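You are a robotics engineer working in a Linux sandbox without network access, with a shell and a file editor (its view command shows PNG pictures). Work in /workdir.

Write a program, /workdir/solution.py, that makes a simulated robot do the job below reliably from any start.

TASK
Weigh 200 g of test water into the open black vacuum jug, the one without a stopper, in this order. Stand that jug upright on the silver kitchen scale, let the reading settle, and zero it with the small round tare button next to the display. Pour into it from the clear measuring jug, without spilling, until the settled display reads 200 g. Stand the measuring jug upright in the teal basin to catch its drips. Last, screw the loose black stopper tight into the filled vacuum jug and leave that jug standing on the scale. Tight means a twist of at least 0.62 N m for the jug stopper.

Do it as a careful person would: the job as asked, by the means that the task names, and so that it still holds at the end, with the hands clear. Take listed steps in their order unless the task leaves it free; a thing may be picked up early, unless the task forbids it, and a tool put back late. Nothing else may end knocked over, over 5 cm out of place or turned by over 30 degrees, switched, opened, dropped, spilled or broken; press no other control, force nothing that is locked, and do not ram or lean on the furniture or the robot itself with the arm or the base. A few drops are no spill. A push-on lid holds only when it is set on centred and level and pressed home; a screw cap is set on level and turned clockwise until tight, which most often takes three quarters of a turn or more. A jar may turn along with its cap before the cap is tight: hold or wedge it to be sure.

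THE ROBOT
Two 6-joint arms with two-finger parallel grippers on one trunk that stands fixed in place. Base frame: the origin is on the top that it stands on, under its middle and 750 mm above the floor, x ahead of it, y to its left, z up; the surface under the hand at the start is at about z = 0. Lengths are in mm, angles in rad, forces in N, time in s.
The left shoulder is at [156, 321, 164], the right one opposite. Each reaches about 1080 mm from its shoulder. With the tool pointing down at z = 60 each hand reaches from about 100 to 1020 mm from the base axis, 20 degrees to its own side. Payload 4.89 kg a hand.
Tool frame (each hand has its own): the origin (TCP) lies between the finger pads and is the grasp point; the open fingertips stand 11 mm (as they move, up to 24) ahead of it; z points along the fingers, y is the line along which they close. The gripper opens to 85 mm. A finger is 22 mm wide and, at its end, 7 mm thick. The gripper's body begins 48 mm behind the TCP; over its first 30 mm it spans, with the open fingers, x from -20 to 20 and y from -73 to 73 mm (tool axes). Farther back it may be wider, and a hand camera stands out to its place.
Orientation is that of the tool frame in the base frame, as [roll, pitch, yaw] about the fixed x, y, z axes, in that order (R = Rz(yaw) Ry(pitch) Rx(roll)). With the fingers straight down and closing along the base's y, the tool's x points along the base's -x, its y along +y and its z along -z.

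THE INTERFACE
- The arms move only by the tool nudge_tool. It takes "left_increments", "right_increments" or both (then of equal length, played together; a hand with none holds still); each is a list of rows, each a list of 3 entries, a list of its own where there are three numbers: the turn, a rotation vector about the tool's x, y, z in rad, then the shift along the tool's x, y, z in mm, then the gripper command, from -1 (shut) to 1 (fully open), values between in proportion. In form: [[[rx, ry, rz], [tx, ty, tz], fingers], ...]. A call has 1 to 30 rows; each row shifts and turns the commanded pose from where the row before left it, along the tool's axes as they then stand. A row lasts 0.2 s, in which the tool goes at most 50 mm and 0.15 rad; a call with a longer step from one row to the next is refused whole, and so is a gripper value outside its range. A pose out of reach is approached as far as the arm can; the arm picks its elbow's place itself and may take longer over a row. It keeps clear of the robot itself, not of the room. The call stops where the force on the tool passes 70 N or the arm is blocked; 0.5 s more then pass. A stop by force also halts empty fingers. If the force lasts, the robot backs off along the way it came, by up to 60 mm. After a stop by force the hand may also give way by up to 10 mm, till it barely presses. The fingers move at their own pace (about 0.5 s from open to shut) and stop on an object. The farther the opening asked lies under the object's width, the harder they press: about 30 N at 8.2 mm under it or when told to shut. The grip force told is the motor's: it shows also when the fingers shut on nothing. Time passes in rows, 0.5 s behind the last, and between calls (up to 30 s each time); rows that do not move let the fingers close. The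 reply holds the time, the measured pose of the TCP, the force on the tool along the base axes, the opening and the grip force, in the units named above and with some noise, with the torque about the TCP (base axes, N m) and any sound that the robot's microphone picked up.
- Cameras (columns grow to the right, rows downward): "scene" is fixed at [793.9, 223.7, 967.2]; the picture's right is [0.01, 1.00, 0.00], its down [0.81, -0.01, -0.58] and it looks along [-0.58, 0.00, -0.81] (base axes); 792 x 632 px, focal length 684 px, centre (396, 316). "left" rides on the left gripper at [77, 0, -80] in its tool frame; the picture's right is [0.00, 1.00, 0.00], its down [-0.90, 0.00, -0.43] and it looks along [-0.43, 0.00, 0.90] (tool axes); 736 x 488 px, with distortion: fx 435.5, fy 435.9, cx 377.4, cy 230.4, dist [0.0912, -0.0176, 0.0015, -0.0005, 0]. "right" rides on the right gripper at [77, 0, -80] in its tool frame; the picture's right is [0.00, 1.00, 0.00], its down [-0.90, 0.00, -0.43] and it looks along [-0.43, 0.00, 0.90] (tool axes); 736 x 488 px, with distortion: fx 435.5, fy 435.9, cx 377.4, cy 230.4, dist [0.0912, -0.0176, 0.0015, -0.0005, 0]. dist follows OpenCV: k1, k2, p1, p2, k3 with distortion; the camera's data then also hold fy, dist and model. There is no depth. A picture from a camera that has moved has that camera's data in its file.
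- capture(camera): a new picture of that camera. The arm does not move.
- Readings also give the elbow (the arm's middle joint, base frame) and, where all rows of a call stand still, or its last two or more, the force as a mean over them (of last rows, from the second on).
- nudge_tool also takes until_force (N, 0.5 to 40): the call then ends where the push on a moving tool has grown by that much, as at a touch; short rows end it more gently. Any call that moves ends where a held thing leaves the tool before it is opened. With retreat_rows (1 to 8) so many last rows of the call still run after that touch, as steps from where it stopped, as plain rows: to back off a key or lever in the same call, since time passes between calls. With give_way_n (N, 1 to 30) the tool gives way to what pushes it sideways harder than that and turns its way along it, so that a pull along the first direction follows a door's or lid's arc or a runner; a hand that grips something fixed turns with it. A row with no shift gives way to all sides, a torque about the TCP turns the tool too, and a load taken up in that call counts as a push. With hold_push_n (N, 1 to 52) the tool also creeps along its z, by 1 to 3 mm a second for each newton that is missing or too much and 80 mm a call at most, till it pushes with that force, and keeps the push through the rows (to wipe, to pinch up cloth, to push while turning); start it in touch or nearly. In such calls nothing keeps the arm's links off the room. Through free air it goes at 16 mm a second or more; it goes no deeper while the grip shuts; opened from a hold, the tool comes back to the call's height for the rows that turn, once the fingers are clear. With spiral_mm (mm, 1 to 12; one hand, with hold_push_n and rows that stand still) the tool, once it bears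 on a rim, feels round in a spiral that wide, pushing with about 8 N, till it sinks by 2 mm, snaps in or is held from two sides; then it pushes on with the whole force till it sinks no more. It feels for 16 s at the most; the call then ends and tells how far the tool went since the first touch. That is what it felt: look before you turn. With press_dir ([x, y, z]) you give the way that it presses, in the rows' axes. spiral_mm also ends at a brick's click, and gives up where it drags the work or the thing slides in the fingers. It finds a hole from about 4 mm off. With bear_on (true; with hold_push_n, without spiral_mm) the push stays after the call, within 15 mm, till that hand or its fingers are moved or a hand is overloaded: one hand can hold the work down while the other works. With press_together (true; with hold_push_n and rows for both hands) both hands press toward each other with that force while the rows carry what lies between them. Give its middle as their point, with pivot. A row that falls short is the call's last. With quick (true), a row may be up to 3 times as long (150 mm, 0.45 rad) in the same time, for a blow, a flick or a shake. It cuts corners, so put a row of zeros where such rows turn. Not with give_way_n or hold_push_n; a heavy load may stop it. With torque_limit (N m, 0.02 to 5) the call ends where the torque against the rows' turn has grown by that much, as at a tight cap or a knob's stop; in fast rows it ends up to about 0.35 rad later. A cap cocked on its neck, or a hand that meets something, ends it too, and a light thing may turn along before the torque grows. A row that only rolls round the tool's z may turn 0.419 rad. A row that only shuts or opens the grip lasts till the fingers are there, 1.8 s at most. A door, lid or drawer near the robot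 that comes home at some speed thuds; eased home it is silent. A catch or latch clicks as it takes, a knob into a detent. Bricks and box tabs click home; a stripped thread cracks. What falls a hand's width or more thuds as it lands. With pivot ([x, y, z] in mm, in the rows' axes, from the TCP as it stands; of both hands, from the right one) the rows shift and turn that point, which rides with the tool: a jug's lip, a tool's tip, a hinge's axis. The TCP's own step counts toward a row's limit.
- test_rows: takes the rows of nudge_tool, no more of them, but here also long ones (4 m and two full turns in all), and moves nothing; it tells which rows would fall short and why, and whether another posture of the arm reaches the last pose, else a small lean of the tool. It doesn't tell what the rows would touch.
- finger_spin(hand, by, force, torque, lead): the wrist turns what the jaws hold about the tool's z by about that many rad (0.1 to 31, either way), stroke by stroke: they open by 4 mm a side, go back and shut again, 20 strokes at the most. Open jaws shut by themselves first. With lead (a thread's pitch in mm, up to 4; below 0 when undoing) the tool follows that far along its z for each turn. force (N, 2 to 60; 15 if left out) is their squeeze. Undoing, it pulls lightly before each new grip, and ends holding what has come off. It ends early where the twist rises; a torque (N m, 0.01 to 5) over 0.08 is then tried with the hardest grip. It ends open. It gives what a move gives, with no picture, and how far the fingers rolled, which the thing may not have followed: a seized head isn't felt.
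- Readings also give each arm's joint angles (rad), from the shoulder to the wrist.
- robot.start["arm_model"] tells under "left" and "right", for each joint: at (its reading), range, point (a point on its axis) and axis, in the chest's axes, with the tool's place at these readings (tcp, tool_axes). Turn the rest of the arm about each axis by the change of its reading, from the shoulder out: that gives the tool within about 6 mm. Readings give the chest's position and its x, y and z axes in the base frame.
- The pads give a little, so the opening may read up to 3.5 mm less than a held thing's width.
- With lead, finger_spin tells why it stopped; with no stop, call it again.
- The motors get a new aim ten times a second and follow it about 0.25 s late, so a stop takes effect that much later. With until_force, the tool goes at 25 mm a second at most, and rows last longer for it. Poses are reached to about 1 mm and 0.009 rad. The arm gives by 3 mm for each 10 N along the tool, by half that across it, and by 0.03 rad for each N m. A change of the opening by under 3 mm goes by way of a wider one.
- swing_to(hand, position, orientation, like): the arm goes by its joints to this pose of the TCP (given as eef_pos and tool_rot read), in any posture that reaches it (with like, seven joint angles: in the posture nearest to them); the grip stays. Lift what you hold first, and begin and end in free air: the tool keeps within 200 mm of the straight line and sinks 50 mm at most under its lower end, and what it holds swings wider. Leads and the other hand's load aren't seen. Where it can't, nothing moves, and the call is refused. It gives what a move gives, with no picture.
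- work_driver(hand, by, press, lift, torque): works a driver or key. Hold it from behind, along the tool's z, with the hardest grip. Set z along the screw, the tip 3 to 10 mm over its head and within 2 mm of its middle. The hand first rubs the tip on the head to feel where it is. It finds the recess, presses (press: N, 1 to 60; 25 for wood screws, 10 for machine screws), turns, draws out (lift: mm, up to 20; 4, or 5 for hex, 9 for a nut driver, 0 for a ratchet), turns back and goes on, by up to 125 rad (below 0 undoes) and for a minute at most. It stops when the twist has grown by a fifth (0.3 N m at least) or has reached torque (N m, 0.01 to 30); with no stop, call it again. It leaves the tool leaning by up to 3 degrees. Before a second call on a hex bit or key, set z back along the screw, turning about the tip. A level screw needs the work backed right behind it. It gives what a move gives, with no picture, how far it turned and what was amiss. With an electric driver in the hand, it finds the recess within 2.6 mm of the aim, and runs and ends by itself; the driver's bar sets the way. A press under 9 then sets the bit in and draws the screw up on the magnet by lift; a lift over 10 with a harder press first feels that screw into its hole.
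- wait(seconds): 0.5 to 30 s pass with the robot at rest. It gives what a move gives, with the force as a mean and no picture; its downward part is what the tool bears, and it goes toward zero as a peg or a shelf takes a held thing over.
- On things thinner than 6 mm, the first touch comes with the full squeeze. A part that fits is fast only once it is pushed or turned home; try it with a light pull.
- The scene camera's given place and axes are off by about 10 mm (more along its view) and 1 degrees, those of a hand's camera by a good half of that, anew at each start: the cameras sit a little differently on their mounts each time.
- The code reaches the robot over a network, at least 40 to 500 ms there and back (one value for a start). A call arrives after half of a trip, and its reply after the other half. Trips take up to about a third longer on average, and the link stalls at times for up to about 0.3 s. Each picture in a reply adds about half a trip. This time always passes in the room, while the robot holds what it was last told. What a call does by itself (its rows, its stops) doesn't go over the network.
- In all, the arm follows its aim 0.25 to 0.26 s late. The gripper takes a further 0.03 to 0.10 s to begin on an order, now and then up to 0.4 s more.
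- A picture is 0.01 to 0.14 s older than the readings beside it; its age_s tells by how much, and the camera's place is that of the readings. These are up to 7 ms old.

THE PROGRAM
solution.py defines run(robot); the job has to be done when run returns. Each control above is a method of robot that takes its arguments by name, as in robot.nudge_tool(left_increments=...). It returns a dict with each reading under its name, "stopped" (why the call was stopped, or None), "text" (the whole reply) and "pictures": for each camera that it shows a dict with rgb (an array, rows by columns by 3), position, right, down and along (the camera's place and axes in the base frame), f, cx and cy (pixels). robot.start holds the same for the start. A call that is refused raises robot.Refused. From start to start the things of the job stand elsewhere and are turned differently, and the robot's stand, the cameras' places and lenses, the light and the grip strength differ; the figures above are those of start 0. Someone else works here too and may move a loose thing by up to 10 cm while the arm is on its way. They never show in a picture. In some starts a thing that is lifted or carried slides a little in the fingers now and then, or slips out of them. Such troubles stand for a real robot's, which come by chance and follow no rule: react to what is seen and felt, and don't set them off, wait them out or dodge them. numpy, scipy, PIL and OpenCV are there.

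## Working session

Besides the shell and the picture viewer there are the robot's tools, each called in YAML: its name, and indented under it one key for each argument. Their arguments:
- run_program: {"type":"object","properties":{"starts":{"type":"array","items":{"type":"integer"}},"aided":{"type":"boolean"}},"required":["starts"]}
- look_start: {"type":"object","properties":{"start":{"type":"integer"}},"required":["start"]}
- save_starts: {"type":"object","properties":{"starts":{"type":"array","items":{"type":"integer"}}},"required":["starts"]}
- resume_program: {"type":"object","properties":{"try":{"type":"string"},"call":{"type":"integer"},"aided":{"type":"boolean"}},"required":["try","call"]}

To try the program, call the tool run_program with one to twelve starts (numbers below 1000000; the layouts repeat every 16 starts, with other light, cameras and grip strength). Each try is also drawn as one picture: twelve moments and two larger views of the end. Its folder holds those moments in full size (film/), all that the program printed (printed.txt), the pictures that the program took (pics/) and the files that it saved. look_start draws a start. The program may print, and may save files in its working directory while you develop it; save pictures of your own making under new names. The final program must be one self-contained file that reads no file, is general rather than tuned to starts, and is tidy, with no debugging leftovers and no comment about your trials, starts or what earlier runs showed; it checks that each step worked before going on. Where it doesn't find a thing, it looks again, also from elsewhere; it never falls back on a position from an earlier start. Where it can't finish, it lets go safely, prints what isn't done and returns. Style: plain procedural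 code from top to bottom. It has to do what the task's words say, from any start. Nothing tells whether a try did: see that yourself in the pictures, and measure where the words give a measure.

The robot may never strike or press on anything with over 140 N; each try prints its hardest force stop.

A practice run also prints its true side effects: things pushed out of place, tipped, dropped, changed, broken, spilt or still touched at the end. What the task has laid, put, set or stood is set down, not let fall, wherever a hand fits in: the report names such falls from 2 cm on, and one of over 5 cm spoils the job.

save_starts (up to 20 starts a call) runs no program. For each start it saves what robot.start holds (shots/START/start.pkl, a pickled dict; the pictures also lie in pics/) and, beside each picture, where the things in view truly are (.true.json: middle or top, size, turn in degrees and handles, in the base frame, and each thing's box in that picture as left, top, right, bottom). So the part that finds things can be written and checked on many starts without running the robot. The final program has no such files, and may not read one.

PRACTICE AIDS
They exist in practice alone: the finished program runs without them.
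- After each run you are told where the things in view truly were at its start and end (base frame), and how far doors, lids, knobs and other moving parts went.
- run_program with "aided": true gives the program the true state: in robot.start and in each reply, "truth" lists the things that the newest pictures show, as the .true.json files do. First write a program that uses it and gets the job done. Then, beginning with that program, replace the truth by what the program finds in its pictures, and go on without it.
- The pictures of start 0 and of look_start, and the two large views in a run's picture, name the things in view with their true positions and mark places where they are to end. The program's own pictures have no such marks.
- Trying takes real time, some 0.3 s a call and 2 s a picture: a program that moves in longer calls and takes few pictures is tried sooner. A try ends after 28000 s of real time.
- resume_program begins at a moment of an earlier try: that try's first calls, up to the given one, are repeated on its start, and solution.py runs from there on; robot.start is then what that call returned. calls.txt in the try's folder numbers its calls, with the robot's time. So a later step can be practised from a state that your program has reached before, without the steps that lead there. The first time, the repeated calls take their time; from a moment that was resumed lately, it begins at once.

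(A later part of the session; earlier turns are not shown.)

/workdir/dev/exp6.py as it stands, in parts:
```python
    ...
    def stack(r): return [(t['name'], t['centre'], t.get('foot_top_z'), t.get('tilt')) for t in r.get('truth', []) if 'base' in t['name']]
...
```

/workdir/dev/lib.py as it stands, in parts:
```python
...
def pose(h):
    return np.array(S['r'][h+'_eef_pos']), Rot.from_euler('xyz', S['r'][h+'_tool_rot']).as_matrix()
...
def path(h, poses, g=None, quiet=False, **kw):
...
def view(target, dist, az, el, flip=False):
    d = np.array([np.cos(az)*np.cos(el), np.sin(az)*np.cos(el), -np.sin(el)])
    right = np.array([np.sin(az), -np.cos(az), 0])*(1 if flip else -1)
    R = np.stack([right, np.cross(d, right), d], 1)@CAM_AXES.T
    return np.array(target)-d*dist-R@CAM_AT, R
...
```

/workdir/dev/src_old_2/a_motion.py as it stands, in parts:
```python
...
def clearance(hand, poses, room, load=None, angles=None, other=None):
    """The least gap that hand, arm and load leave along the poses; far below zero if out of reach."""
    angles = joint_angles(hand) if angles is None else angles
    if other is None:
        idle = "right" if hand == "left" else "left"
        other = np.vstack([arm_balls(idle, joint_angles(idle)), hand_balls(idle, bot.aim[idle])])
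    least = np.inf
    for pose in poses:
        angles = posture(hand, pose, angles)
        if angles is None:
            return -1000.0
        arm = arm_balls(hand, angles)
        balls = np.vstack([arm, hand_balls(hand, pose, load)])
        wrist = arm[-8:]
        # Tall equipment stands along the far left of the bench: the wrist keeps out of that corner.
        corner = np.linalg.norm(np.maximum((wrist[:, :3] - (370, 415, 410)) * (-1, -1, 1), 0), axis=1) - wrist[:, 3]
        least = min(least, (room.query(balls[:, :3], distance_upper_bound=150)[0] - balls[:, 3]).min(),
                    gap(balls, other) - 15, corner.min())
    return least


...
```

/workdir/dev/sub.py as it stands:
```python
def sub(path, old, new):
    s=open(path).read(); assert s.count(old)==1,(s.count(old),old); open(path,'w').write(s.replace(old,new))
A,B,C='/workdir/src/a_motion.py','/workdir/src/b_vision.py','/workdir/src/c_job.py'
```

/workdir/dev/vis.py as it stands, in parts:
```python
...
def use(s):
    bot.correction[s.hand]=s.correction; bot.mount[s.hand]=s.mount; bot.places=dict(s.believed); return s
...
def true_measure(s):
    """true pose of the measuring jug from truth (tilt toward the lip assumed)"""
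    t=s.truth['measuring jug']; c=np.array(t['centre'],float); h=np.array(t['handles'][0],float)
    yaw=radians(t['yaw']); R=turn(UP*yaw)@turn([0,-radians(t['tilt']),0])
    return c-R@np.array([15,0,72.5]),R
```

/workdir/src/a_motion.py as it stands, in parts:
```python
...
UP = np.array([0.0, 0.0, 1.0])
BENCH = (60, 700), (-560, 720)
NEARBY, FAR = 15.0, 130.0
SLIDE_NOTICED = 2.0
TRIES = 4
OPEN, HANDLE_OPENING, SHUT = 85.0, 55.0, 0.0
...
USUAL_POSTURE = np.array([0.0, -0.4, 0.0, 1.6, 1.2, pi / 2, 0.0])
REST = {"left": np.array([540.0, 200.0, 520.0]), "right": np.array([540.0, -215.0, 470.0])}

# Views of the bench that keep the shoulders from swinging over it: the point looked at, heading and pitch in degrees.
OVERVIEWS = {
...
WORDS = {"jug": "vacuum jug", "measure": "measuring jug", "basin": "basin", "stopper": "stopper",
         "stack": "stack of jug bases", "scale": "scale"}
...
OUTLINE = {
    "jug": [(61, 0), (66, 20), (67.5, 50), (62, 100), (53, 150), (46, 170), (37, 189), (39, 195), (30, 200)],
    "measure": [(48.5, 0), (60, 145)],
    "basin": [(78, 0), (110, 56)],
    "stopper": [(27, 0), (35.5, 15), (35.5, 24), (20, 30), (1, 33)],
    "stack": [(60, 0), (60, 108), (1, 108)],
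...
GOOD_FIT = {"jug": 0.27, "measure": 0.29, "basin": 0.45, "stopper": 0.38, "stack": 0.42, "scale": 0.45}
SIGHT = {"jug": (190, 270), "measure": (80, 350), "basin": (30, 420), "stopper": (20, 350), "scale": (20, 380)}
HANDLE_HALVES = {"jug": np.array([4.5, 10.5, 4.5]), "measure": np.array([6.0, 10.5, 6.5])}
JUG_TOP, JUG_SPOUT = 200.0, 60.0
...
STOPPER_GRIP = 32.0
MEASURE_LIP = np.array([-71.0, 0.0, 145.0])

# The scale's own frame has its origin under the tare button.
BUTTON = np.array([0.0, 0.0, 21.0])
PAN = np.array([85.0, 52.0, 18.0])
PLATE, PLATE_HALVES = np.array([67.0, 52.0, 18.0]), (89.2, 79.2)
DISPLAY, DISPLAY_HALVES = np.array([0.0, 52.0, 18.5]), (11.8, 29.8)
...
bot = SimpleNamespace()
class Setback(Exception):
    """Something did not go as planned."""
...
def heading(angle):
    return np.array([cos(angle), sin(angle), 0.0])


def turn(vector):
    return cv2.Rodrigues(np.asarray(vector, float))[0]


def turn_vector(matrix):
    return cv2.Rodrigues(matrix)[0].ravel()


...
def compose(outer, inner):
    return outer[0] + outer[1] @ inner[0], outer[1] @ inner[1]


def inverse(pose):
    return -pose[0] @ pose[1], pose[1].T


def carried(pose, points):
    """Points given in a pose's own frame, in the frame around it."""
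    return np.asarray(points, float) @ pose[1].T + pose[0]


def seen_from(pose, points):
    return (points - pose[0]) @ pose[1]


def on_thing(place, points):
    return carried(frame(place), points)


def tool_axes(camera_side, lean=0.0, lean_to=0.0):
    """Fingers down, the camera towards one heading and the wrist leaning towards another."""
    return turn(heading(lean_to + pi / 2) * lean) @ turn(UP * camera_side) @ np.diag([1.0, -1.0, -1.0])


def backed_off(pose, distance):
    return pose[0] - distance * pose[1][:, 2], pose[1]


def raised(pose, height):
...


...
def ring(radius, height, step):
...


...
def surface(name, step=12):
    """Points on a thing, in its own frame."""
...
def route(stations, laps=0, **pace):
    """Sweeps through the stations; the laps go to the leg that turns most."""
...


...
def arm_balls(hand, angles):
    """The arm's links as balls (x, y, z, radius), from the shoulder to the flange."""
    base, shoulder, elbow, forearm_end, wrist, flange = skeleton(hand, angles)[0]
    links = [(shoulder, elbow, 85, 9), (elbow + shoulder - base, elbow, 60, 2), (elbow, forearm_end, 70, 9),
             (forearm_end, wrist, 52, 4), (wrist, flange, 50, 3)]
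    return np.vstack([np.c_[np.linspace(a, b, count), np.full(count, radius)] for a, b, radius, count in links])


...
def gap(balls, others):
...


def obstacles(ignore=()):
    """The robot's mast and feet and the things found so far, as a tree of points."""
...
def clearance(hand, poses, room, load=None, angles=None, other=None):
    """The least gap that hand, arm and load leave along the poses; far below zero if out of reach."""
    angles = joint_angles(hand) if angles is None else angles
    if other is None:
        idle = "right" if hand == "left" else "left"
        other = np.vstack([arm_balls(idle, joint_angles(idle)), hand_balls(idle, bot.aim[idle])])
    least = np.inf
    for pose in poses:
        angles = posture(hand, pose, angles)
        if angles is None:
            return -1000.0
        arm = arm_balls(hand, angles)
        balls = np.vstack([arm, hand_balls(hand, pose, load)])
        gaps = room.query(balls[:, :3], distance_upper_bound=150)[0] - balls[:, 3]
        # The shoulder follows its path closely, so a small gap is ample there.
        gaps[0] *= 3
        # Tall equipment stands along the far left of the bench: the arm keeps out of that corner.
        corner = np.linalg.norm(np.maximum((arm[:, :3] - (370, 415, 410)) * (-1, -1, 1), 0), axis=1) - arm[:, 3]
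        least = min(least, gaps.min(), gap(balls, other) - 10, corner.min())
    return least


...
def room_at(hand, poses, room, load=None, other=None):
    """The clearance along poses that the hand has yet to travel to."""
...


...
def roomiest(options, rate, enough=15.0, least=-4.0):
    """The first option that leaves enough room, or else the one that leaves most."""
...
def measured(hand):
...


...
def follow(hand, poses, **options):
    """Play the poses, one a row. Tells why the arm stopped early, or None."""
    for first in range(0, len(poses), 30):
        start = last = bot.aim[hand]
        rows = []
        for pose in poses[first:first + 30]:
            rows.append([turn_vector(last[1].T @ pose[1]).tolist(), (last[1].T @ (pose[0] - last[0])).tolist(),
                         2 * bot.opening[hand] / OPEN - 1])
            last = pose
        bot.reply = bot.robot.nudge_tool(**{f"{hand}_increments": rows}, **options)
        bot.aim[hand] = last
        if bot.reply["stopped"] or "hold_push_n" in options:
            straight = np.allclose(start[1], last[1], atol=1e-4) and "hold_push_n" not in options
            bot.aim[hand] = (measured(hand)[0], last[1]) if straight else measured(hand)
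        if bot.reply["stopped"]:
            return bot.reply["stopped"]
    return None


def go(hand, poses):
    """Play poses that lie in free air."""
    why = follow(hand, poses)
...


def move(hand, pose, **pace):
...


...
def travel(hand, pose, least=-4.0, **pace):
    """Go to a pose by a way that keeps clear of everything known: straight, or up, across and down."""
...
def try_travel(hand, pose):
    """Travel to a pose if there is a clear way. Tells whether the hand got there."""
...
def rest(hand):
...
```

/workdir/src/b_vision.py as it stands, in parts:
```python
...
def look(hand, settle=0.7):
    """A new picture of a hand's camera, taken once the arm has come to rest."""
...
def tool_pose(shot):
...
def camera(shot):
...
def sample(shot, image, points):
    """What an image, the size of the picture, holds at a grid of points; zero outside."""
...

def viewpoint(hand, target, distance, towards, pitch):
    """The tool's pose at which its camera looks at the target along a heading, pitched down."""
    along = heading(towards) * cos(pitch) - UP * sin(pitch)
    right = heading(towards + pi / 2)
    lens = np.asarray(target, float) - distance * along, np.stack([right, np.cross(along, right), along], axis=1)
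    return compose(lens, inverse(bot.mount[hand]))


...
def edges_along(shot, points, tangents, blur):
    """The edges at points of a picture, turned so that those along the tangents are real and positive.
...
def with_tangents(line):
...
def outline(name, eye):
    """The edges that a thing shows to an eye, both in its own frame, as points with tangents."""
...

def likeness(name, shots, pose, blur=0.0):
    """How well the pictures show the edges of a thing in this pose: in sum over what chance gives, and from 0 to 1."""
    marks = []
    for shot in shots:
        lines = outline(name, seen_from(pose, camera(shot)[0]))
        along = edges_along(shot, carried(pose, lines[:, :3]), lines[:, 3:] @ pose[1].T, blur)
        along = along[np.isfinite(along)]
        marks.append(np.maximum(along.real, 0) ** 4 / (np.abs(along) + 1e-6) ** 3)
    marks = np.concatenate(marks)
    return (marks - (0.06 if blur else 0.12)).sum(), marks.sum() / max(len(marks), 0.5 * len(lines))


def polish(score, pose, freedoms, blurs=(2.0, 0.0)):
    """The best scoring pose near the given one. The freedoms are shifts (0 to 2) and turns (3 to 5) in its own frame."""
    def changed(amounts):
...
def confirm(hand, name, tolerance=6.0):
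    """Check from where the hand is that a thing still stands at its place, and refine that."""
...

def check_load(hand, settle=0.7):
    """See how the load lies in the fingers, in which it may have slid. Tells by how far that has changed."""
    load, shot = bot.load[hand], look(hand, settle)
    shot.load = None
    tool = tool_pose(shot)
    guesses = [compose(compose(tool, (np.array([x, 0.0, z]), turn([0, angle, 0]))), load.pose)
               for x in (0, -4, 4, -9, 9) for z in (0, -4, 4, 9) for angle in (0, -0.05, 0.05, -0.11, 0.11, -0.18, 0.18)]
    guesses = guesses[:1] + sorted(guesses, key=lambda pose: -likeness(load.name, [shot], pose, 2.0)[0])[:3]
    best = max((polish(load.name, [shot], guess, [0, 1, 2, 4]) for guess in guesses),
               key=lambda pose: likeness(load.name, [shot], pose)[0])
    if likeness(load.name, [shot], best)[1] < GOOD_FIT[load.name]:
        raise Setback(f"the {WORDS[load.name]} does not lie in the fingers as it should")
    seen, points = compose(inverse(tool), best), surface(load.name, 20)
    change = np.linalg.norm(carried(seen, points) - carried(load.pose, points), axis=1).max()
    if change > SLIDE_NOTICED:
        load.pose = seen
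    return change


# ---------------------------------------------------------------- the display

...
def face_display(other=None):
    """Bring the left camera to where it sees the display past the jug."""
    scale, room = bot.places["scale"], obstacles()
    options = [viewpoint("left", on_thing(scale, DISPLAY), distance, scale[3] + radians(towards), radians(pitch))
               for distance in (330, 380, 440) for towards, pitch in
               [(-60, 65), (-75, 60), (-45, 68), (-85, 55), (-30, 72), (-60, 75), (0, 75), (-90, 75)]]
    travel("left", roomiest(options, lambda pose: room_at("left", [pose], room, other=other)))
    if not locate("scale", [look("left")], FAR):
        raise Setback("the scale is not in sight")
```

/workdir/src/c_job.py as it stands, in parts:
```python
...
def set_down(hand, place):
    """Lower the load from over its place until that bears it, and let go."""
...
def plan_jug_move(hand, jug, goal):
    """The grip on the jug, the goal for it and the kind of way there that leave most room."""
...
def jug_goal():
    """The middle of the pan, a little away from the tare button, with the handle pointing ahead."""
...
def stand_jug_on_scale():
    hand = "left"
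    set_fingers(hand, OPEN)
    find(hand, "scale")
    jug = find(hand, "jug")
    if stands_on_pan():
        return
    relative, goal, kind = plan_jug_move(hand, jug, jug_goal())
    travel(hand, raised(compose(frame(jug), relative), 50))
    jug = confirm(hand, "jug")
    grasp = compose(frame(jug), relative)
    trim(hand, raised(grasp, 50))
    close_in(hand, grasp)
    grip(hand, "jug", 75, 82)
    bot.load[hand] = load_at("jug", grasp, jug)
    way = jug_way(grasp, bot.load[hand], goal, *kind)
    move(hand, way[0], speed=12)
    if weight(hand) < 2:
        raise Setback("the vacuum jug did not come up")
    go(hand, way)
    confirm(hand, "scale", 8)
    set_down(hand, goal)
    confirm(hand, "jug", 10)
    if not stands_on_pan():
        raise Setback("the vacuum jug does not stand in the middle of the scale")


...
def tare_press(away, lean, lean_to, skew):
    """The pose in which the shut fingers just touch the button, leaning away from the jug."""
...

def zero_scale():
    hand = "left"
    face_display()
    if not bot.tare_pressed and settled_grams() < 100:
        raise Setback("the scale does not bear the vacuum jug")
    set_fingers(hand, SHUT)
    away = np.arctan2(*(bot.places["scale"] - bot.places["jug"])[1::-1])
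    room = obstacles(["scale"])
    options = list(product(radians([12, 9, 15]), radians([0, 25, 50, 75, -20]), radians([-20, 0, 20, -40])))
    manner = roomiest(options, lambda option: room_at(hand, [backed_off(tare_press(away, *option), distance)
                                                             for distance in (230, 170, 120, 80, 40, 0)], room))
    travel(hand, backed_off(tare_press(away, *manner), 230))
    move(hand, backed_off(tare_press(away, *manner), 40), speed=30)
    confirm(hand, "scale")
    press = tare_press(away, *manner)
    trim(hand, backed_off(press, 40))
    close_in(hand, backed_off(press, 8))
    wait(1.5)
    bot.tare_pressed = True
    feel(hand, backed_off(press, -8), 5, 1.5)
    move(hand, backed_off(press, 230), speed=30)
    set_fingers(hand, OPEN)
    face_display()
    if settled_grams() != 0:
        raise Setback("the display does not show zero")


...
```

```bash
cd /workdir; cat > /tmp/e.py <<'E'
exec(open('/workdir/dev/sub.py').read())
s=open(B).read()
a=s.index('def check_load('); b=s.index('# ---------------------------------------------------------------- the display')
s=s[:a]+'''@cache
def tick_pattern():
    """A patch of the measuring jug's wall, and where the red ticks lie on it."""
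    height, angle = np.mgrid[60:130:0.5, -120:-91:0.5]
    radius = np.interp(height, *np.transpose(OUTLINE["measure"])[::-1])
    ink = sum((np.abs(height - z) < 0.8) & (first < angle) & (angle < last) for z, first, last in TICKS)
    return np.stack([radius * cos(radians(angle)), radius * sin(radians(angle)), height], axis=-1), ink[5:-5].astype(np.float32)


def load_likeness(name, shot, pose, blur=0.0):
    """Like likeness, for a thing in the fingers. The water distorts the measuring jug's foot: its rim and ticks tell."""
    if name != "measure":
        return likeness(name, [shot], pose, blur)
    rim = np.vstack([with_tangents(ring(radius, MEASURE_LIP[2], 2)) for radius in MEASURE_RIM])
    wall, ink = tick_pattern()
    red, green, _ = cv2.split(np.log(sample(shot, shot.rgb, carried(pose, wall)) + np.float32(20)))
    redness = red - green
    ridges = np.clip(redness[5:-5] - np.maximum(redness[:-10], redness[10:]), 0, 0.12)
    ticks = cv2.matchTemplate(*(cv2.GaussianBlur(image, (0, 0), 0.7 + blur) for image in (ridges, ink)), cv2.TM_CCOEFF_NORMED)
    score = ticks[0, 0] + edge_marks(shot, rim, pose, blur / 2).sum() / (0.55 * len(rim))
    return score, score / 2


def check_load(hand, settle=0.7):
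    """See how the load lies in the fingers, in which it may have slid. Tells by how far that has changed."""
    load, shot = bot.load[hand], look(hand, settle)
    shot.load = None
    tool = tool_pose(shot)

    def score(slide, blur=0.0):
        return load_likeness(load.name, shot, compose(compose(tool, slide), load.pose), blur)

    slides = [(np.array([x, 0.0, z]), turn([0, angle, 0])) for x in (0, -4, 4, -8, 8) for z in (0, -4, 4, 8)
              for angle in (0, -0.05, 0.05, -0.1, 0.1, -0.16, 0.16)]
    slides = slides[:1] + sorted(slides, key=lambda slide: -score(slide, 3.0)[0])[:3]
    best = max((polish(score, slide, [0, 1, 2, 4]) for slide in slides), key=score)
    if DEBUG: bot.q = score(best)[1], score(slides[0])[1], best
    if score(best)[1] < GOOD_HOLD[load.name]:
        raise Setback(f"the {WORDS[load.name]} does not lie in the fingers as it should")
    points = carried(load.pose, surface(load.name, 20))
    change = np.linalg.norm(carried(best, points) - points, axis=1).max()
    if change > SLIDE_NOTICED[load.name]:
        load.pose = compose(best, load.pose)
    return change


'''+s[b:]
open(B,'w').write(s)
sub(B,'''def likeness(name, shots, pose, blur=0.0):
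    """How well the pictures show the edges of a thing in this pose: in sum over what chance gives, and from 0 to 1."""
    marks = []
    for shot in shots:
        lines = outline(name, seen_from(pose, camera(shot)[0]))
        along = edges_along(shot, carried(pose, lines[:, :3]), lines[:, 3:] @ pose[1].T, blur)
        along = along[np.isfinite(along)]
        marks.append(np.maximum(along.real, 0) ** 4 / (np.abs(along) + 1e-6) ** 3)
    marks = np.concatenate(marks)
    return (marks - (0.06 if blur else 0.12)).sum(), marks.sum() / max(len(marks), 0.5 * len(lines))
''','''def edge_marks(shot, lines, pose, blur):
    """For each point of the lines that is in view, how well an edge of the picture runs along it, from 0 to 1."""
    along = edges_along(shot, carried(pose, lines[:, :3]), lines[:, 3:] @ pose[1].T, blur)
    along = along[np.isfinite(along)]
    return np.maximum(along.real, 0) ** 4 / (np.abs(along) + 1e-6) ** 3


def likeness(name, shots, pose, blur=0.0):
    """How well the pictures show the edges of a thing in this pose: in sum over what chance gives, and from 0 to 1."""
    outlines = [outline(name, seen_from(pose, camera(shot)[0])) for shot in shots]
    marks = np.concatenate([edge_marks(shot, lines, pose, blur) for shot, lines in zip(shots, outlines)])
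    return (marks - (0.06 if blur else 0.12)).sum(), marks.sum() / max(len(marks), 0.5 * len(outlines[-1]))
''')
sub(A,'SLIDE_NOTICED = 2.0\n','')
sub(A,'''SIGHT = {''','''GOOD_HOLD = {"jug": 0.0, "measure": 0.0, "stopper": 0.0}
SLIDE_NOTICED = {"jug": 6.0, "measure": 2.0, "stopper": 2.0}
SIGHT = {''')
sub(A,'''MEASURE_LIP = np.array([-71.0, 0.0, 145.0])
''','''MEASURE_LIP = np.array([-71.0, 0.0, 145.0])
MEASURE_RIM = 58.0, 59.9
# The red ticks on the measuring jug: height, and the angles in degrees from the handle at which each begins and ends.
TICKS = [(67.7, -110.5, -93), (81.5, -110.5, -100.5), (95.2, -110.5, -93), (108.7, -110.5, -100.5), (122, -110.5, -93)]
''')
E
python3 /tmp/e.py; cat > dev/t_load.py <<'E'
exec(open('/workdir/dev/vis.py').read())
DEBUG=True
def true_pose(s,name):
    if name=='measure': return true_measure(s)
def test(s):
    use(s); t0=time.time(); L=s.load; bot.load={s.hand:L}; globals()['look']=lambda *a:s
    if L.name=='measure': L.pose=inverse((np.array([77.,0,122]),tool_axes(pi,radians(35),0)))
    tool=tool_pose(s); before=L.pose; c=check_load(s.hand); P=compose(compose(tool,bot.q[2]),before)
    key,mid={'jug':('vacuum jug',(19,0,100)),'measure':('measuring jug',(15,0,72.5)),'stopper':('jug stopper',(0,0,16.5))}[L.name]
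    t=s.truth.get(key)
    print(s.file.split('/')[-2][-7:],s.file.split('/')[-1][:4],L.name,'q %.2f (%.2f)'%bot.q[:2],'change %.1f'%c,'slide',np.round(bot.q[2][0],1),np.round(np.degrees(turn_vector(bot.q[2][1])[1]),1),'err',np.round(carried(P,mid)-t['centre'],1) if t else '','tilt %.1f'%np.degrees(np.arccos(min(1,P[1][2,2]))),t and t['tilt'],'%.1fs'%(time.time()-t0))
for a in sys.argv[1:]:
    for run in sorted(glob.glob('/workdir/runs/'+a.split('/')[0])):
        for s in load(os.path.basename(run),a.split('/')[1]):
            if s.load: test(s)
E
python3 dev/t_load.py '014*/s*check_load*' '014*/s*l_confirm_scale'
```

```text
start17 s217 measure q 0.57 (0.39) change 4.0 slide [-1.4  0.1  2.7] 1.0 err [ 1.1  1.6 -0.8] tilt 1.0 0 1.4s
start17 s262 measure q 0.60 (0.20) change 3.7 slide [-1.6  0.   2.9] 0.6 err [ 0.2  1.  -0.4] tilt 0.8 1 1.6s
start17 s266 measure q 0.59 (0.01) change 14.2 slide [-2.5 -0.3  5.2] -3.2 err [ 0.6  0.2 -0.9] tilt 23.8 25 1.6s
start17 s324 measure q 0.60 (0.08) change 3.1 slide [-1.4  0.1  2.7] -0.0 err [ 0.3  0.7 -0.7] tilt 0.2 1 1.6s
start17 s328 measure q 0.61 (0.09) change 3.9 slide [-1.9  0.1  3.2] 0.3 err [ 0.5  0.2 -0.6] tilt 20.4 22 1.4s
start17 s390 measure q 0.59 (0.53) change 1.7 slide [-0.6 -0.1  1.2] 0.4 err [0.9 0.9 0.3] tilt 0.6 1 1.1s
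start17 s394 measure q 0.59 (0.52) change 4.2 slide [-1.5 -0.1  2.7] 1.2 err [-0.3  1.6 -1.2] tilt 19.4 21 1.1s
start21 s133 measure q 0.59 (0.22) change 2.6 slide [ 1.2 -0.2  1.1] 0.4 err [-0.2 -0.5  1. ] tilt 0.4 0 1.0s
start21 s139 measure q 0.60 (-0.01) change 10.3 slide [-0.3 -0.5  4.8] -2.2 err [-0.2  0.4 -0. ] tilt 20.9 22 1.1s
start21 s193 measure q 0.59 (0.10) change 4.3 slide [ 1.4 -0.   0.8] 1.0 err [-0.4 -1.6  0.3] tilt 0.7 0 1.3s
start21 s199 measure q 0.57 (0.09) change 3.3 slide [ 2.1 -0.2  0.9] 0.4 err [-0.2  1.  -0.1] tilt 23.2 24 1.6s
start21 s256 measure q 0.59 (0.08) change 8.4 slide [ 1.4 -1.1  3.5] -2.1 err [ 0.9 -1.3 -0. ] tilt 2.1 2 1.5s
start21 s262 measure q 0.58 (0.02) change 6.7 slide [-0.2 -0.9  5.1] -0.6 err [-1.   0.8 -1.8] tilt 18.7 20 1.5s
start21 s312 measure q 0.59 (0.20) change 2.4 slide [ 1.2 -0.2  0.8] 0.3 err [ 0.1 -0.2  0.6] tilt 0.4 0 1.6s
start21 s318 measure q 0.58 (0.21) change 2.1 slide [ 1.6 -0.3  0.9] 0.1 err [-0.3  0.2  0.6] tilt 18.8 19 1.7s
start30 s344 measure q 0.67 (0.45) change 6.5 slide [0.4 0.9 4. ] 1.6 err [-2.   1.   0.3] tilt 1.2 0 1.4s
start30 s348 measure q 0.61 (0.39) change 5.3 slide [0.5 0.5 3.6] 1.1 err [-1.3  0.9 -0.8] tilt 19.1 20 1.3s
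start30 s402 measure q 0.68 (0.48) change 5.4 slide [0.7 0.4 3.9] 1.0 err [-2.6  0.4 -0.1] tilt 1.0 0 1.6s
start30 s407 measure q 0.61 (0.39) change 4.9 slide [0.8 0.5 3.6] 0.8 err [-1.   1.8 -1.3] tilt 19.0 20 1.1s
start30 s463 measure q 0.65 (0.46) change 6.6 slide [0.4 0.1 4.9] 1.3 err [-2.7  0.7 -1.2] tilt 1.7 0 1.6s
start30 s468 measure q 0.58 (0.41) change 6.1 slide [0.8 0.4 4.3] 1.2 err [-1.1  2.6 -0.9] tilt 18.2 20 1.5s
start16 s061 jug q 0.38 (0.27) change 7.5 slide [ 0.2 -0.6 -1.6] 1.8 err [-2.7 -1.   2.1] tilt 1.9 0 0.8s
start16 s104 jug q 0.42 (0.27) change 5.3 slide [ 0.3 -0.3 -1.6] 1.1 err [-2.3 -0.8  2.3] tilt 1.5 0 0.8s
start16 s152 jug q 0.33 (0.17) change 10.9 slide [0.1 0.  7.3] -1.5 err [ 5.8 -0.1  0.3] tilt 1.8 0 0.8s
start16 s200 jug q 0.43 (0.29) change 3.5 slide [ 1.2 -0.5 -1.7] 0.4 err [-0.8 -0.6  2.2] tilt 0.6 0 0.8s
start17 s059 jug q 0.41 (0.25) change 1.9 slide [-1.2  0.  -1.3] 0.2 err [-0.  -0.4  1.3] tilt 0.4 0 0.8s
start17 s101 jug q 0.38 (0.27) change 17.5 slide [-1.9 -0.1  7.3] -3.4 err [-2.3  0.  -7.4] tilt 3.6 6 0.8s
start17 s143 jug q 0.32 (0.35) change 5.4 slide [-1.6 -1.2  5. ] 0.0 err [ 0.9 -1.6 -4.9] tilt 0.5 0 0.7s
start19 s060 jug q 0.36 (0.37) change 5.6 slide [-1.6 -2.2  4.1] 0.5 err [ 1.1 -2.9 -4. ] tilt 0.4 0 0.7s
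start19 s102 jug q 0.35 (0.40) change 5.4 slide [-1.4 -0.8  4.2] 0.6 err [ 1.3 -1.3 -4. ] tilt 0.5 0 0.7s
start19 s144 jug q 0.49 (0.33) change 2.7 slide [-1.  -0.8 -0.4] 0.9 err [ 0.1 -1.2  0.4] tilt 0.9 1 0.7s
start19 s188 jug q 0.35 (0.38) change 5.7 slide [-1.7 -1.   4.6] 0.5 err [ 0.7 -0.4 -3.5] tilt 0.7 1 0.7s
start21 s059 jug q 0.44 (0.43) change 5.5 slide [-1.  -0.3  1.3] -1.2 err [ 2.9 -1.2 -0.5] tilt 1.0 0 0.7s
start24 s059 jug q 0.37 (0.30) change 7.6 slide [-2.4  1.3  1. ] -1.3 err [5.3 0.8 0.2] tilt 1.2 1 0.7s
start24 s106 jug q 0.39 (0.26) change 4.1 slide [-3.5  0.7  0.2] -0.1 err [4.1 0.4 0.5] tilt 0.2 1 0.8s
start24 s150 jug q 0.39 (0.28) change 11.6 slide [-2.6 -0.1  1.7] -2.3 err [ 7.1 -0.4  0.4] tilt 2.4 1 0.8s
start24 s192 jug q 0.39 (0.33) change 9.4 slide [-1.6  0.3  1.4] -2.0 err [ 6.4  0.4 -0.3] tilt 2.0 1 0.8s
start30 s057 jug q 0.33 (0.35) change 5.2 slide [-0.7  0.1  3.7] 0.8 err [ 1.2 -0.  -3. ] tilt 0.6 0 0.7s
start30 s098 jug q 0.35 (0.31) change 11.3 slide [-3.   0.1  9.2] 1.1 err [ 2.3  0.9 -9.1] tilt 1.0 0 0.7s
start30 s145 jug q 0.34 (0.34) change 4.2 slide [-1.  -0.1  2.7] 0.8 err [ 1.1  0.2 -3.3] tilt 0.7 0 0.7s
start30 s186 jug q 0.42 (0.32) change 2.2 slide [-1.4  1.6  0.3] 0.3 err [ 1.8  2.5 -0.1] tilt 0.6 0 0.8s
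```

```bash
cd /workdir; cat > /tmp/e.py <<'E'
exec(open('/workdir/dev/sub.py').read())
sub(A,'''GOOD_HOLD = {"jug": 0.0, "measure": 0.0, "stopper": 0.0}
SLIDE_NOTICED = {"jug": 6.0, "measure": 2.0, "stopper": 2.0}
''','''GOOD_HOLD = {"measure": 0.35, "stopper": 0.3}
''')
sub(A,'NEARBY, FAR = 15.0, 130.0\n','NEARBY, FAR = 15.0, 130.0\nSLIDE_NOTICED = 2.5\n')
sub(B,'SLIDE_NOTICED[load.name]','SLIDE_NOTICED')
sub(A,'''    links = [(shoulder, elbow, 85, 9), (elbow + shoulder - base, elbow, 60, 2), (elbow, forearm_end, 70, 9),
             (forearm_end, wrist, 52, 4), (wrist, flange, 50, 3)]''','''    outer_elbow = elbow + 0.95 * (shoulder - base)
    links = [(shoulder, outer_elbow, 85, 9), (outer_elbow, elbow, 75, 3), (elbow, forearm_end, 70, 9),
             (forearm_end, wrist, 55, 4), (wrist, flange, 50, 3)]''')
sub(A,'gap(balls, other) - 10','gap(balls, other) - 15')
sub(A,'''        bot.aim[hand] = last
        if bot.reply["stopped"] or "hold_push_n" in options:
            straight = np.allclose(start[1], last[1], atol=1e-4) and "hold_push_n" not in options
            bot.aim[hand] = (measured(hand)[0], last[1]) if straight else measured(hand)
        if bot.reply["stopped"]:
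            return bot.reply["stopped"]
    return None
''','''        bot.aim[hand] = last
        if "out of reach" in bot.reply["text"]:
            bot.aim[hand] = measured(hand)
            raise Setback(f"the {hand} arm fell short")
        if bot.reply["stopped"] or "hold_push_n" in options:
            straight = np.allclose(start[1], last[1], atol=1e-4) and "hold_push_n" not in options
            bot.aim[hand] = (measured(hand)[0], last[1]) if straight else measured(hand)
        if bot.reply["stopped"]:
            return bot.reply["stopped"]
    return None
''')
sub(B,'''def viewpoint(hand, target, distance, towards, pitch):
    """The tool's pose at which its camera looks at the target along a heading, pitched down."""
    along = heading(towards) * cos(pitch) - UP * sin(pitch)
    right = heading(towards + pi / 2)
    lens = np.asarray(target, float) - distance * along, np.stack([right, np.cross(along, right), along], axis=1)
    return compose(lens, inverse(bot.mount[hand]))
''','''def looking(hand, eye, targets):
    """The tool's pose at which its camera is at the eye and has the targets in the middle of its view."""
    along = unit(sum(unit(target - eye) for target in targets))
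    right = unit(np.cross(UP, along))
    return compose((eye, np.stack([right, np.cross(along, right), along], axis=1)), inverse(bot.mount[hand]))


def viewpoint(hand, target, distance, towards, pitch, also=()):
    """The tool's pose at which its camera sees the target along a heading, pitched down."""
    eye = target - distance * (heading(towards) * cos(pitch) - UP * sin(pitch))
    return looking(hand, eye, [target, *also])
''')
sub(A,'''def turn(vector):''','''def unit(vector):
    return vector / np.linalg.norm(vector)


def turn(vector):''')
sub(B,'''    """Bring the left camera to where it sees the display past the jug."""
    scale, room = bot.places["scale"], obstacles()
    options = [viewpoint("left", on_thing(scale, DISPLAY), distance, scale[3] + radians(towards), radians(pitch))
               for distance in (330, 380, 440) for towards, pitch in''','''    """Bring the left camera to where it sees the display past the jug, and the jug's mouth as well."""
    scale, room, mouth = bot.places["scale"], obstacles(), on_thing(bot.places["jug"], JUG_TOP * UP)
    options = [viewpoint("left", on_thing(scale, DISPLAY), distance, scale[3] + radians(towards), radians(pitch), [mouth])
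               for distance in (370, 410, 450) for towards, pitch in''')
sub(C,'''    relative, goal, kind = plan_jug_move(hand, jug, jug_goal())
''','''    watched = try_travel("right", looking("right", WATCH, [on_thing(bot.places["scale"], PAN)]))
    relative, goal, kind = plan_jug_move(hand, jug, jug_goal())
''')
sub(C,'''    confirm(hand, "scale", 8)
    set_down(hand, goal)
''','''    if watched:
        confirm("right", "scale", 8)
    set_down(hand, goal)
''')
sub(A,'''"right": np.array([540.0, -215.0, 470.0])}
''','''"right": np.array([540.0, -215.0, 470.0])}
WATCH = np.array([600.0, -250.0, 520.0])  # from here the right camera sees the scale while the left hand is over it
''')
sub(C,'''    manner = roomiest(options, lambda option: room_at(hand, [backed_off(tare_press(away, *option), distance)
                                                             for distance in (230, 170, 120, 80, 40, 0)], room))
    travel(hand, backed_off(tare_press(away, *manner), 230))
    move(hand, backed_off(tare_press(away, *manner), 40), speed=30)
''','''    manner = roomiest(options, lambda option: room_at(hand, tare_approach(tare_press(away, *option)), room))
    above, *_, near, _ = tare_approach(tare_press(away, *manner))
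    travel(hand, above)
    move(hand, near, speed=30)
''')
sub(C,'''    move(hand, backed_off(press, 230), speed=30)
''','''    go(hand, route([bot.aim[hand], near, above], speed=30))
''')
sub(C,'''def zero_scale():
    hand = "left"
''','''def tare_approach(press):
    """Down past the jug, and the last stretch along the fingers."""
    return [raised(backed_off(press, 40), height) for height in (190, 150, 110, 70, 35, 0)] + [press]


def zero_scale():
    hand = "left"
    rest("right")
''')
E
python3 /tmp/e.py; sed -i 's/s.r\[.truth.\]=\[\]; return dict(s.r,stopped=stop)/s.r["truth"]=[]; return dict(s.r,stopped=stop,text="")/' dev/fake.py; (python3 dev/fake.py 0 1 2 3 4 5 6 7 > /tmp/f1.txt 2>&1 &  python3 dev/fake.py 8 9 10 11 12 13 14 15 > /tmp/f2.txt 2>&1; wait); cat /tmp/f1.txt /tmp/f2.txt | cut -c1-900
```

```text
== 0 6s zero_scale 41 21 | The job is done. | 208 424s end TIGHT {}
== 1 11s tt<find 12 -59 | tt<find 12 -92 | zero_scale 57 18 | tt<find 14 2 | tt<find 14 13 | tt<find 10 -33 | tt<find 10 -48 | tt<find 10 10 | insert_stopper 5 -7 | Trying to set the stopper into the vacuum jug: there is no for the hand. | tt<find 10 2 | tt<find 10 13 | tt<find 10 -33 | tt<find 10 -48 | tt<find 10 10 | insert_stopper 5 -7 | Trying to set the stopper into the vacuum jug: there is no for the hand. | tt<find 10 2 | tt<find 10 13 | tt<find 10 -33 | tt<find 10 -48 | tt<find 10 10 | insert_stopper 5 -7 | Trying to set the stopper into the vacuum jug: there is no for the hand. | tt<find 10 2 | tt<find 10 13 | tt<find 10 -33 | tt<find 10 -48 | tt<find 10 10 | insert_stopper 5 -7 | Trying to set the stopper into the vacuum jug: there is no for the hand. | Not done: set the stopper into the vacuum jug; screw the stopper tight. | 264 550s end TIGHT {('stand_jug_on_scale', 'l', 'jug
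== 2 6s zero_scale 60 14 | The job is done. | 221 446s end TIGHT {('zero_scale', 'l', 'jug'): (10, 20), ('pour', 'r', 'stack'): (10, 0)}
== 3 9s tt<stand_jug_on_scale 8 12 | travel<rest<zero_scale 8 11 | zero_scale 60 7 | The job is done. | 223 471s end TIGHT {('survey', 'l', 'jug'): (12, 0), ('stand_jug_on_scale', 'r', 'stack'): (6, 0), ('zero_scale', 'r', 'stack'): (6, 0), ('zero_scale', 'l', 'jug'): (7, 20), ('pour', 'r', 'stack'): (9, 0)}
== 4 9s zero_scale 41 16 | tt<find 14 7 | tt<find 10 -27 | tt<find 10 -46 | tt<find 10 14 | insert_stopper 5 -1 | travel<insert_stopper 14 -1 | travel<rest<screw_stopper_tight 12 5 | The job is done. | 213 450s end TIGHT {('survey', 'l', 'jug'): (6, 0), ('zero_scale', 'l', 'jug'): (11, 20)}
== 5 7s tt<find 12 -38 | tt<find 12 -76 | zero_scale 59 18 | The job is done. | 212 448s end TIGHT {('stand_jug_on_scale', 'l', 'jug'): (9, 0)}
== 6 7s plan_jug_move<stand_jug_on_scale 25 13 | zero_scale 60 14 | The job is done. | 210 436s end TIGHT {}
== 7 8s plan_jug_move<stand_jug_on_scale 61 22 | zero_scale 60 14 | The job is done. | 221 449s end TIGHT {('zero_scale', 'l', 'jug'): (11, 20)}
== 8 6s SWING [ 63. 796. 569.] | SWING [-83. 545. 662.] | SWING [ -9. 270. 683.] | SWING [243. 126. 633.] | SWING [540. 200. 520.] | zero_scale 60 10 | The job is done. | 227 468s end TIGHT {('zero_scale', 'l', 'jug'): (4, 20)}
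== 9 6s zero_scale 41 21 | The job is done. | 210 432s end TIGHT {}
== 10 4s zero_scale 44 18 | The job is done. | 207 420s end TIGHT {}
== 11 7s tt<find 12 -13 | tt<find 12 -81 | travel<stand_jug_on_scale 14 10 | travel<rest<zero_scale 8 15 | zero_scale 60 7 | travel<turn_measure<pour 14 12 | The job is done. | 223 470s end TIGHT {('stand_jug_on_scale', 'r', 'stack'): (7, 0), ('stand_jug_on_scale', 'l', 'jug'): (5, 0), ('zero_scale', 'r', 'stack'): (7, 0), ('zero_scale', 'l', 'jug'): (7, 20), ('pour', 'r', 'stack'): (6, 0)}
== 12 14s plan_jug_move<stand_jug_on_scale 73 14 | zero_scale 57 18 | tt<find 14 -4 | tt<find 14 5 | tt<find 14 -38 | tt<find 14 -49 | tt<find 14 1 | tt<find 10 -4 | tt<find 10 5 | tt<find 10 -38 | tt<find 10 -49 | tt<find 10 1 | Trying to set the stopper into the vacuum jug: the vacuum jug is not to be seen. | tt<find 10 -4 | tt<find 10 5 | tt<find 10 -38 | tt<find 10 -49 | tt<find 10 1 | tt<find 10 -4 | tt<find 10 5 | tt<find 10 -38 | tt<find 10 -49 | tt<find 10 1 | Trying to set the stopper into the vacuum jug: the vacuum jug is not to be seen. | tt<find 10 -4 | tt<find 10 5 | tt<find 10 -38 | tt<find 10 -49 | tt<find 10 1 | tt<find 10 -4 | tt<find 10 5 | tt<find 10 -38 | tt<find 10 -49 | tt<find 10 1 | Trying to set the stopper into the vacuum jug: the vacuum jug is not to be seen. | tt<find 10 -4 | tt<find 10 5 | tt<find 10 -38 | tt<find 10 -49 | tt<find 10 1 | tt<find 10 -4 | tt<fi
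== 13 9s tt<find 12 13 | zero_scale 60 12 | travel<turn_measure<pour 14 6 | travel<pour 14 15 | The job is done. | 225 477s end TIGHT {('survey', 'r', 'stack'): (11, 0), ('zero_scale', 'l', 'jug'): (4, 20), ('pour', 'r', 'stack'): (5, 0)}
== 14 7s tt<find 12 11 | zero_scale 60 9 | travel<zero_scale 14 9 | travel<face_display<zero_scale 14 12 | The job is done. | 222 455s end TIGHT {('zero_scale', 'l', 'jug'): (3, 20), ('pour', 'r', 'stack'): (9, 0)}
== 15 24s plan_jug_move<stand_jug_on_scale 289 23 | zero_scale 60 14 | tt<find 14 -19 | tt<find 14 -11 | tt<find 14 -51 | tt<find 14 -62 | tt<find 14 -17 | tt<find 10 -19 | tt<find 10 -11 | tt<find 10 -51 | tt<find 10 -62 | tt<find 10 -17 | Trying to set the stopper into the vacuum jug: the vacuum jug is not to be seen. | tt<find 10 -19 | tt<find 10 -11 | tt<find 10 -51 | tt<find 10 -62 | tt<find 10 -17 | tt<find 10 -19 | tt<find 10 -11 | tt<find 10 -51 | tt<find 10 -62 | tt<find 10 -17 | Trying to set the stopper into the vacuum jug: the vacuum jug is not to be seen. | tt<find 10 -19 | tt<find 10 -11 | tt<find 10 -51 | tt<find 10 -62 | tt<find 10 -17 | tt<find 10 -19 | tt<find 10 -11 | tt<find 10 -51 | tt<find 10 -62 | tt<find 10 -17 | Trying to set the stopper into the vacuum jug: the vacuum jug is not to be seen. | tt<find 10 -19 | tt<find 10 -11 | tt<find 10 -51 | tt<find 10 -62 | tt
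```

```bash
cd /workdir; grep -n "WATCH\|outer_elbow\|fell short\|def looking\|def tare_approach" src/*.py; cat dev/why.py; cat dev/layouts.py; python3 dev/layouts.py
```

```text
src/a_motion.py:37:WATCH = np.array([600.0, -250.0, 520.0])  # from here the right camera sees the scale while the left hand is over it
src/a_motion.py:265:    outer_elbow = elbow + 0.95 * (shoulder - base)
src/a_motion.py:266:    links = [(shoulder, outer_elbow, 85, 9), (outer_elbow, elbow, 75, 3), (elbow, forearm_end, 70, 9),
src/a_motion.py:406:            raise Setback(f"the {hand} arm fell short")
src/b_vision.py:97:def looking(hand, eye, targets):
src/c_job.py:143:    watched = try_travel("right", looking("right", WATCH, [on_thing(bot.places["scale"], PAN)]))
src/c_job.py:173:def tare_approach(press):
# explain the limiting clearance of each tight roomiest() choice in the kinematic stand-in
import sys; sys.path.insert(0,'/workdir/dev')
from fake import *
def explain(G):
    g=type('N',(),G); bot=G['bot']; rec=[]
    def clearance(hand, poses, room, load=None, angles=None, other=None):
        angles = G['joint_angles'](hand) if angles is None else angles
        if other is None:
            idle = "right" if hand == "left" else "left"
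            other = np.vstack([G['arm_balls'](idle, G['joint_angles'](idle)), G['hand_balls'](idle, bot.aim[idle])])
        best=(np.inf,)
        for i,pose in enumerate(poses):
            angles = G['posture'](hand, pose, angles)
            if angles is None: rec.append((-1000,'unreach',i,len(poses))); return -1000.0
            arm = G['arm_balls'](hand, angles); balls = np.vstack([arm, G['hand_balls'](hand, pose, load)]); wrist = arm
            corner = np.linalg.norm(np.maximum((wrist[:, :3] - (370, 415, 410)) * (-1, -1, 1), 0), axis=1) - wrist[:, 3]
            d,j=room.query(balls[:, :3]); d=d-balls[:,3]; d[0]*=3; k=d.argmin()
            c=[(d[k],'room ball%d'%k,i,len(poses),np.round(balls[k]),np.round(room.data[j[k]])),(corner.min(),'corner',i,len(poses))]
            if len(other):
                A=np.linalg.norm(balls[:,None,:3]-other[None,:,:3],axis=2)-balls[:,3:]-other[:,3]-10; a,b=np.unravel_index(A.argmin(),A.shape)
                c.append((A[a,b],'arm ball%d vs %d'%(a,b),i,len(poses),np.round(balls[a]),np.round(other[b])))
            best=min([best]+c,key=lambda x:x[0])
        rec.append(best); return best[0]
    G['clearance']=clearance
    old=G['roomiest']; who=G['who']
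    def roomiest(options,rate,enough=15.0,least=-4.0):
        del rec[:]
        try: return old(options,rate,enough,least)
        finally:
            b=max(rec,key=lambda x:x[0]) if rec else (99,)
            if b[0]<enough: print('WHY',who(1)[9:],'%.0f'%b[0],*b[1:])
    G['roomiest']=roomiest
for k in map(int,sys.argv[1:]):
    G,out=load(k); F=Fake(G,k); stub(G,F); explain(G); G['TRIES']=1
    G['run'](F); sys.stdout=out
    print('==',k,{n:np.round(p,1).tolist() for n,p in G['bot'].places.items()}); print(''.join(l for l in open('log.txt') if l.startswith(('WHY','Try','Trace','ONE'))))
import sys; sys.path.insert(0,'/workdir/dev')
from fake import *
for k in range(16):
    G,out=load(k); F=Fake(G,k); sys.stdout=out; G['Spy'](F); G['connect'](F); tp=G['true_place']
    def free(hand,pts,R=85):
        b=np.array([60,-420 if hand=='right' else 420,164.]); s=1 if hand=='right' else -1
        q=np.arange(-60,61,1.); sh=b+138*np.c_[np.cos(np.radians(q+90*s)),np.sin(np.radians(q+90*s)),0*q]
        d=np.linalg.norm(sh[:,None]-pts[None],axis=2).min(1)-R
        bad=q[d<5]; return (bad.max() if hand=='right' else bad.min()) if len(bad) else None
    P={n:tp(n) for n in G['WORDS']}; f=lambda p:'(%d,%d,%d)'%(p[0],p[1],np.degrees(p[3]))
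    S=lambda n,p=None:G['on_thing'](P[n] if p is None else p,G['surface'](n))
    goal=np.r_[G['on_thing'](P['scale'],G['PAN']),0]
    print(k,'R q1 %d need>%s'%(np.degrees(F.start['right_joint angles'][0]),free('right',np.vstack([S('stack'),S('measure')]))),'stack',f(P['stack']),'meas',f(P['measure']),'| L q1 %d need<%s / on pan %s'%(np.degrees(F.start['left_joint angles'][0]),free('left',S('jug')),free('left',S('jug',goal))),'jug',f(P['jug']),'pan',f(goal),'L',np.round(F.start['left_eef_pos']),'R',np.round(F.start['right_eef_pos']))
0 R q1 33 need>None stack (240,-123,0) meas (420,-73,-90) | L q1 -44 need<None / on pan None jug (327,395,0) pan (258,177,0) L [376. 541. 452.] R [474.  19. 443.]
1 R q1 43 need>None stack (176,-100,0) meas (356,-50,-90) | L q1 -16 need<31.0 / on pan 7.0 jug (247,382,96) pan (194,200,0) L [213. 325. 509.] R [382.  70. 472.]
2 R q1 0 need>-22.0 stack (240,-280,0) meas (420,-230,-90) | L q1 -16 need<24.0 / on pan None jug (257,292,-75) pan (258,20,0) L [409. 384. 440.] R [ 513. -282.  441.]
3 R q1 41 need>4.0 stack (174,-250,0) meas (354,-200,-90) | L q1 -14 need<18.0 / on pan None jug (239,313,104) pan (192,50,0) L [322. 348. 526.] R [385.  50. 411.]
4 R q1 42 need>None stack (183,-100,0) meas (365,-119,-105) | L q1 -74 need<None / on pan 10.0 jug (325,442,160) pan (201,200,0) L [294. 769. 460.] R [384.  59. 477.]
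5 R q1 0 need>-31.0 stack (240,-231,0) meas (429,-194,111) | L q1 -7 need<12.0 / on pan None jug (261,337,-140) pan (258,69,0) L [350. 321. 479.] R [ 513. -282.  434.]
6 R q1 0 need>None stack (240,-207,0) meas (413,-179,-97) | L q1 -14 need<None / on pan None jug (389,324,-148) pan (258,93,0) L [417. 375. 488.] R [ 513. -282.  434.]
7 R q1 34 need>-22.0 stack (240,-273,0) meas (420,-223,-90) | L q1 -3 need<None / on pan None jug (462,288,6) pan (258,27,0) L [365. 304. 504.] R [387. -35. 504.]
8 R q1 0 need>-7.0 stack (200,-250,0) meas (380,-200,-90) | L q1 136 need<38.0 / on pan None jug (277,358,-72) pan (218,50,0) L [355. 882. 411.] R [ 513. -282.  443.]
9 R q1 0 need>None stack (240,-138,0) meas (443,-164,83) | L q1 -14 need<None / on pan None jug (355,378,-19) pan (258,162,0) L [322. 348. 537.] R [ 513. -282.  434.]
10 R q1 40 need>None stack (240,-168,0) meas (420,-118,-90) | L q1 -25 need<53.0 / on pan None jug (288,415,90) pan (258,132,0) L [370. 422. 480.] R [387.  35. 445.]
11 R q1 31 need>3.0 stack (176,-250,0) meas (356,-220,-87) | L q1 -4 need<14.0 / on pan None jug (228,322,-68) pan (194,50,0) L [245. 301. 444.] R [475. -12. 467.]
12 R q1 42 need>None stack (166,-100,0) meas (346,-50,-90) | L q1 -94 need<None / on pan 2.0 jug (340,518,152) pan (184,200,0) L [166. 806. 454.] R [384.  54. 493.]
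13 R q1 0 need>-2.0 stack (191,-300,0) meas (371,-250,-90) | L q1 0 need<13.0 / on pan None jug (251,219,-173) pan (209,0,0) L [380. 285. 514.] R [ 513. -282.  434.]
14 R q1 0 need>-17.0 stack (212,-350,0) meas (392,-300,-90) | L q1 23 need<None / on pan None jug (358,184,-27) pan (230,-50,0) L [360. 146. 492.] R [ 513. -282.  434.]
15 R q1 33 need>None stack (145,-100,0) meas (325,-50,-90) | L q1 -98 need<None / on pan -6.0 jug (334,514,106) pan (163,200,0) L [143. 788. 453.] R [474.  18. 439.]
```

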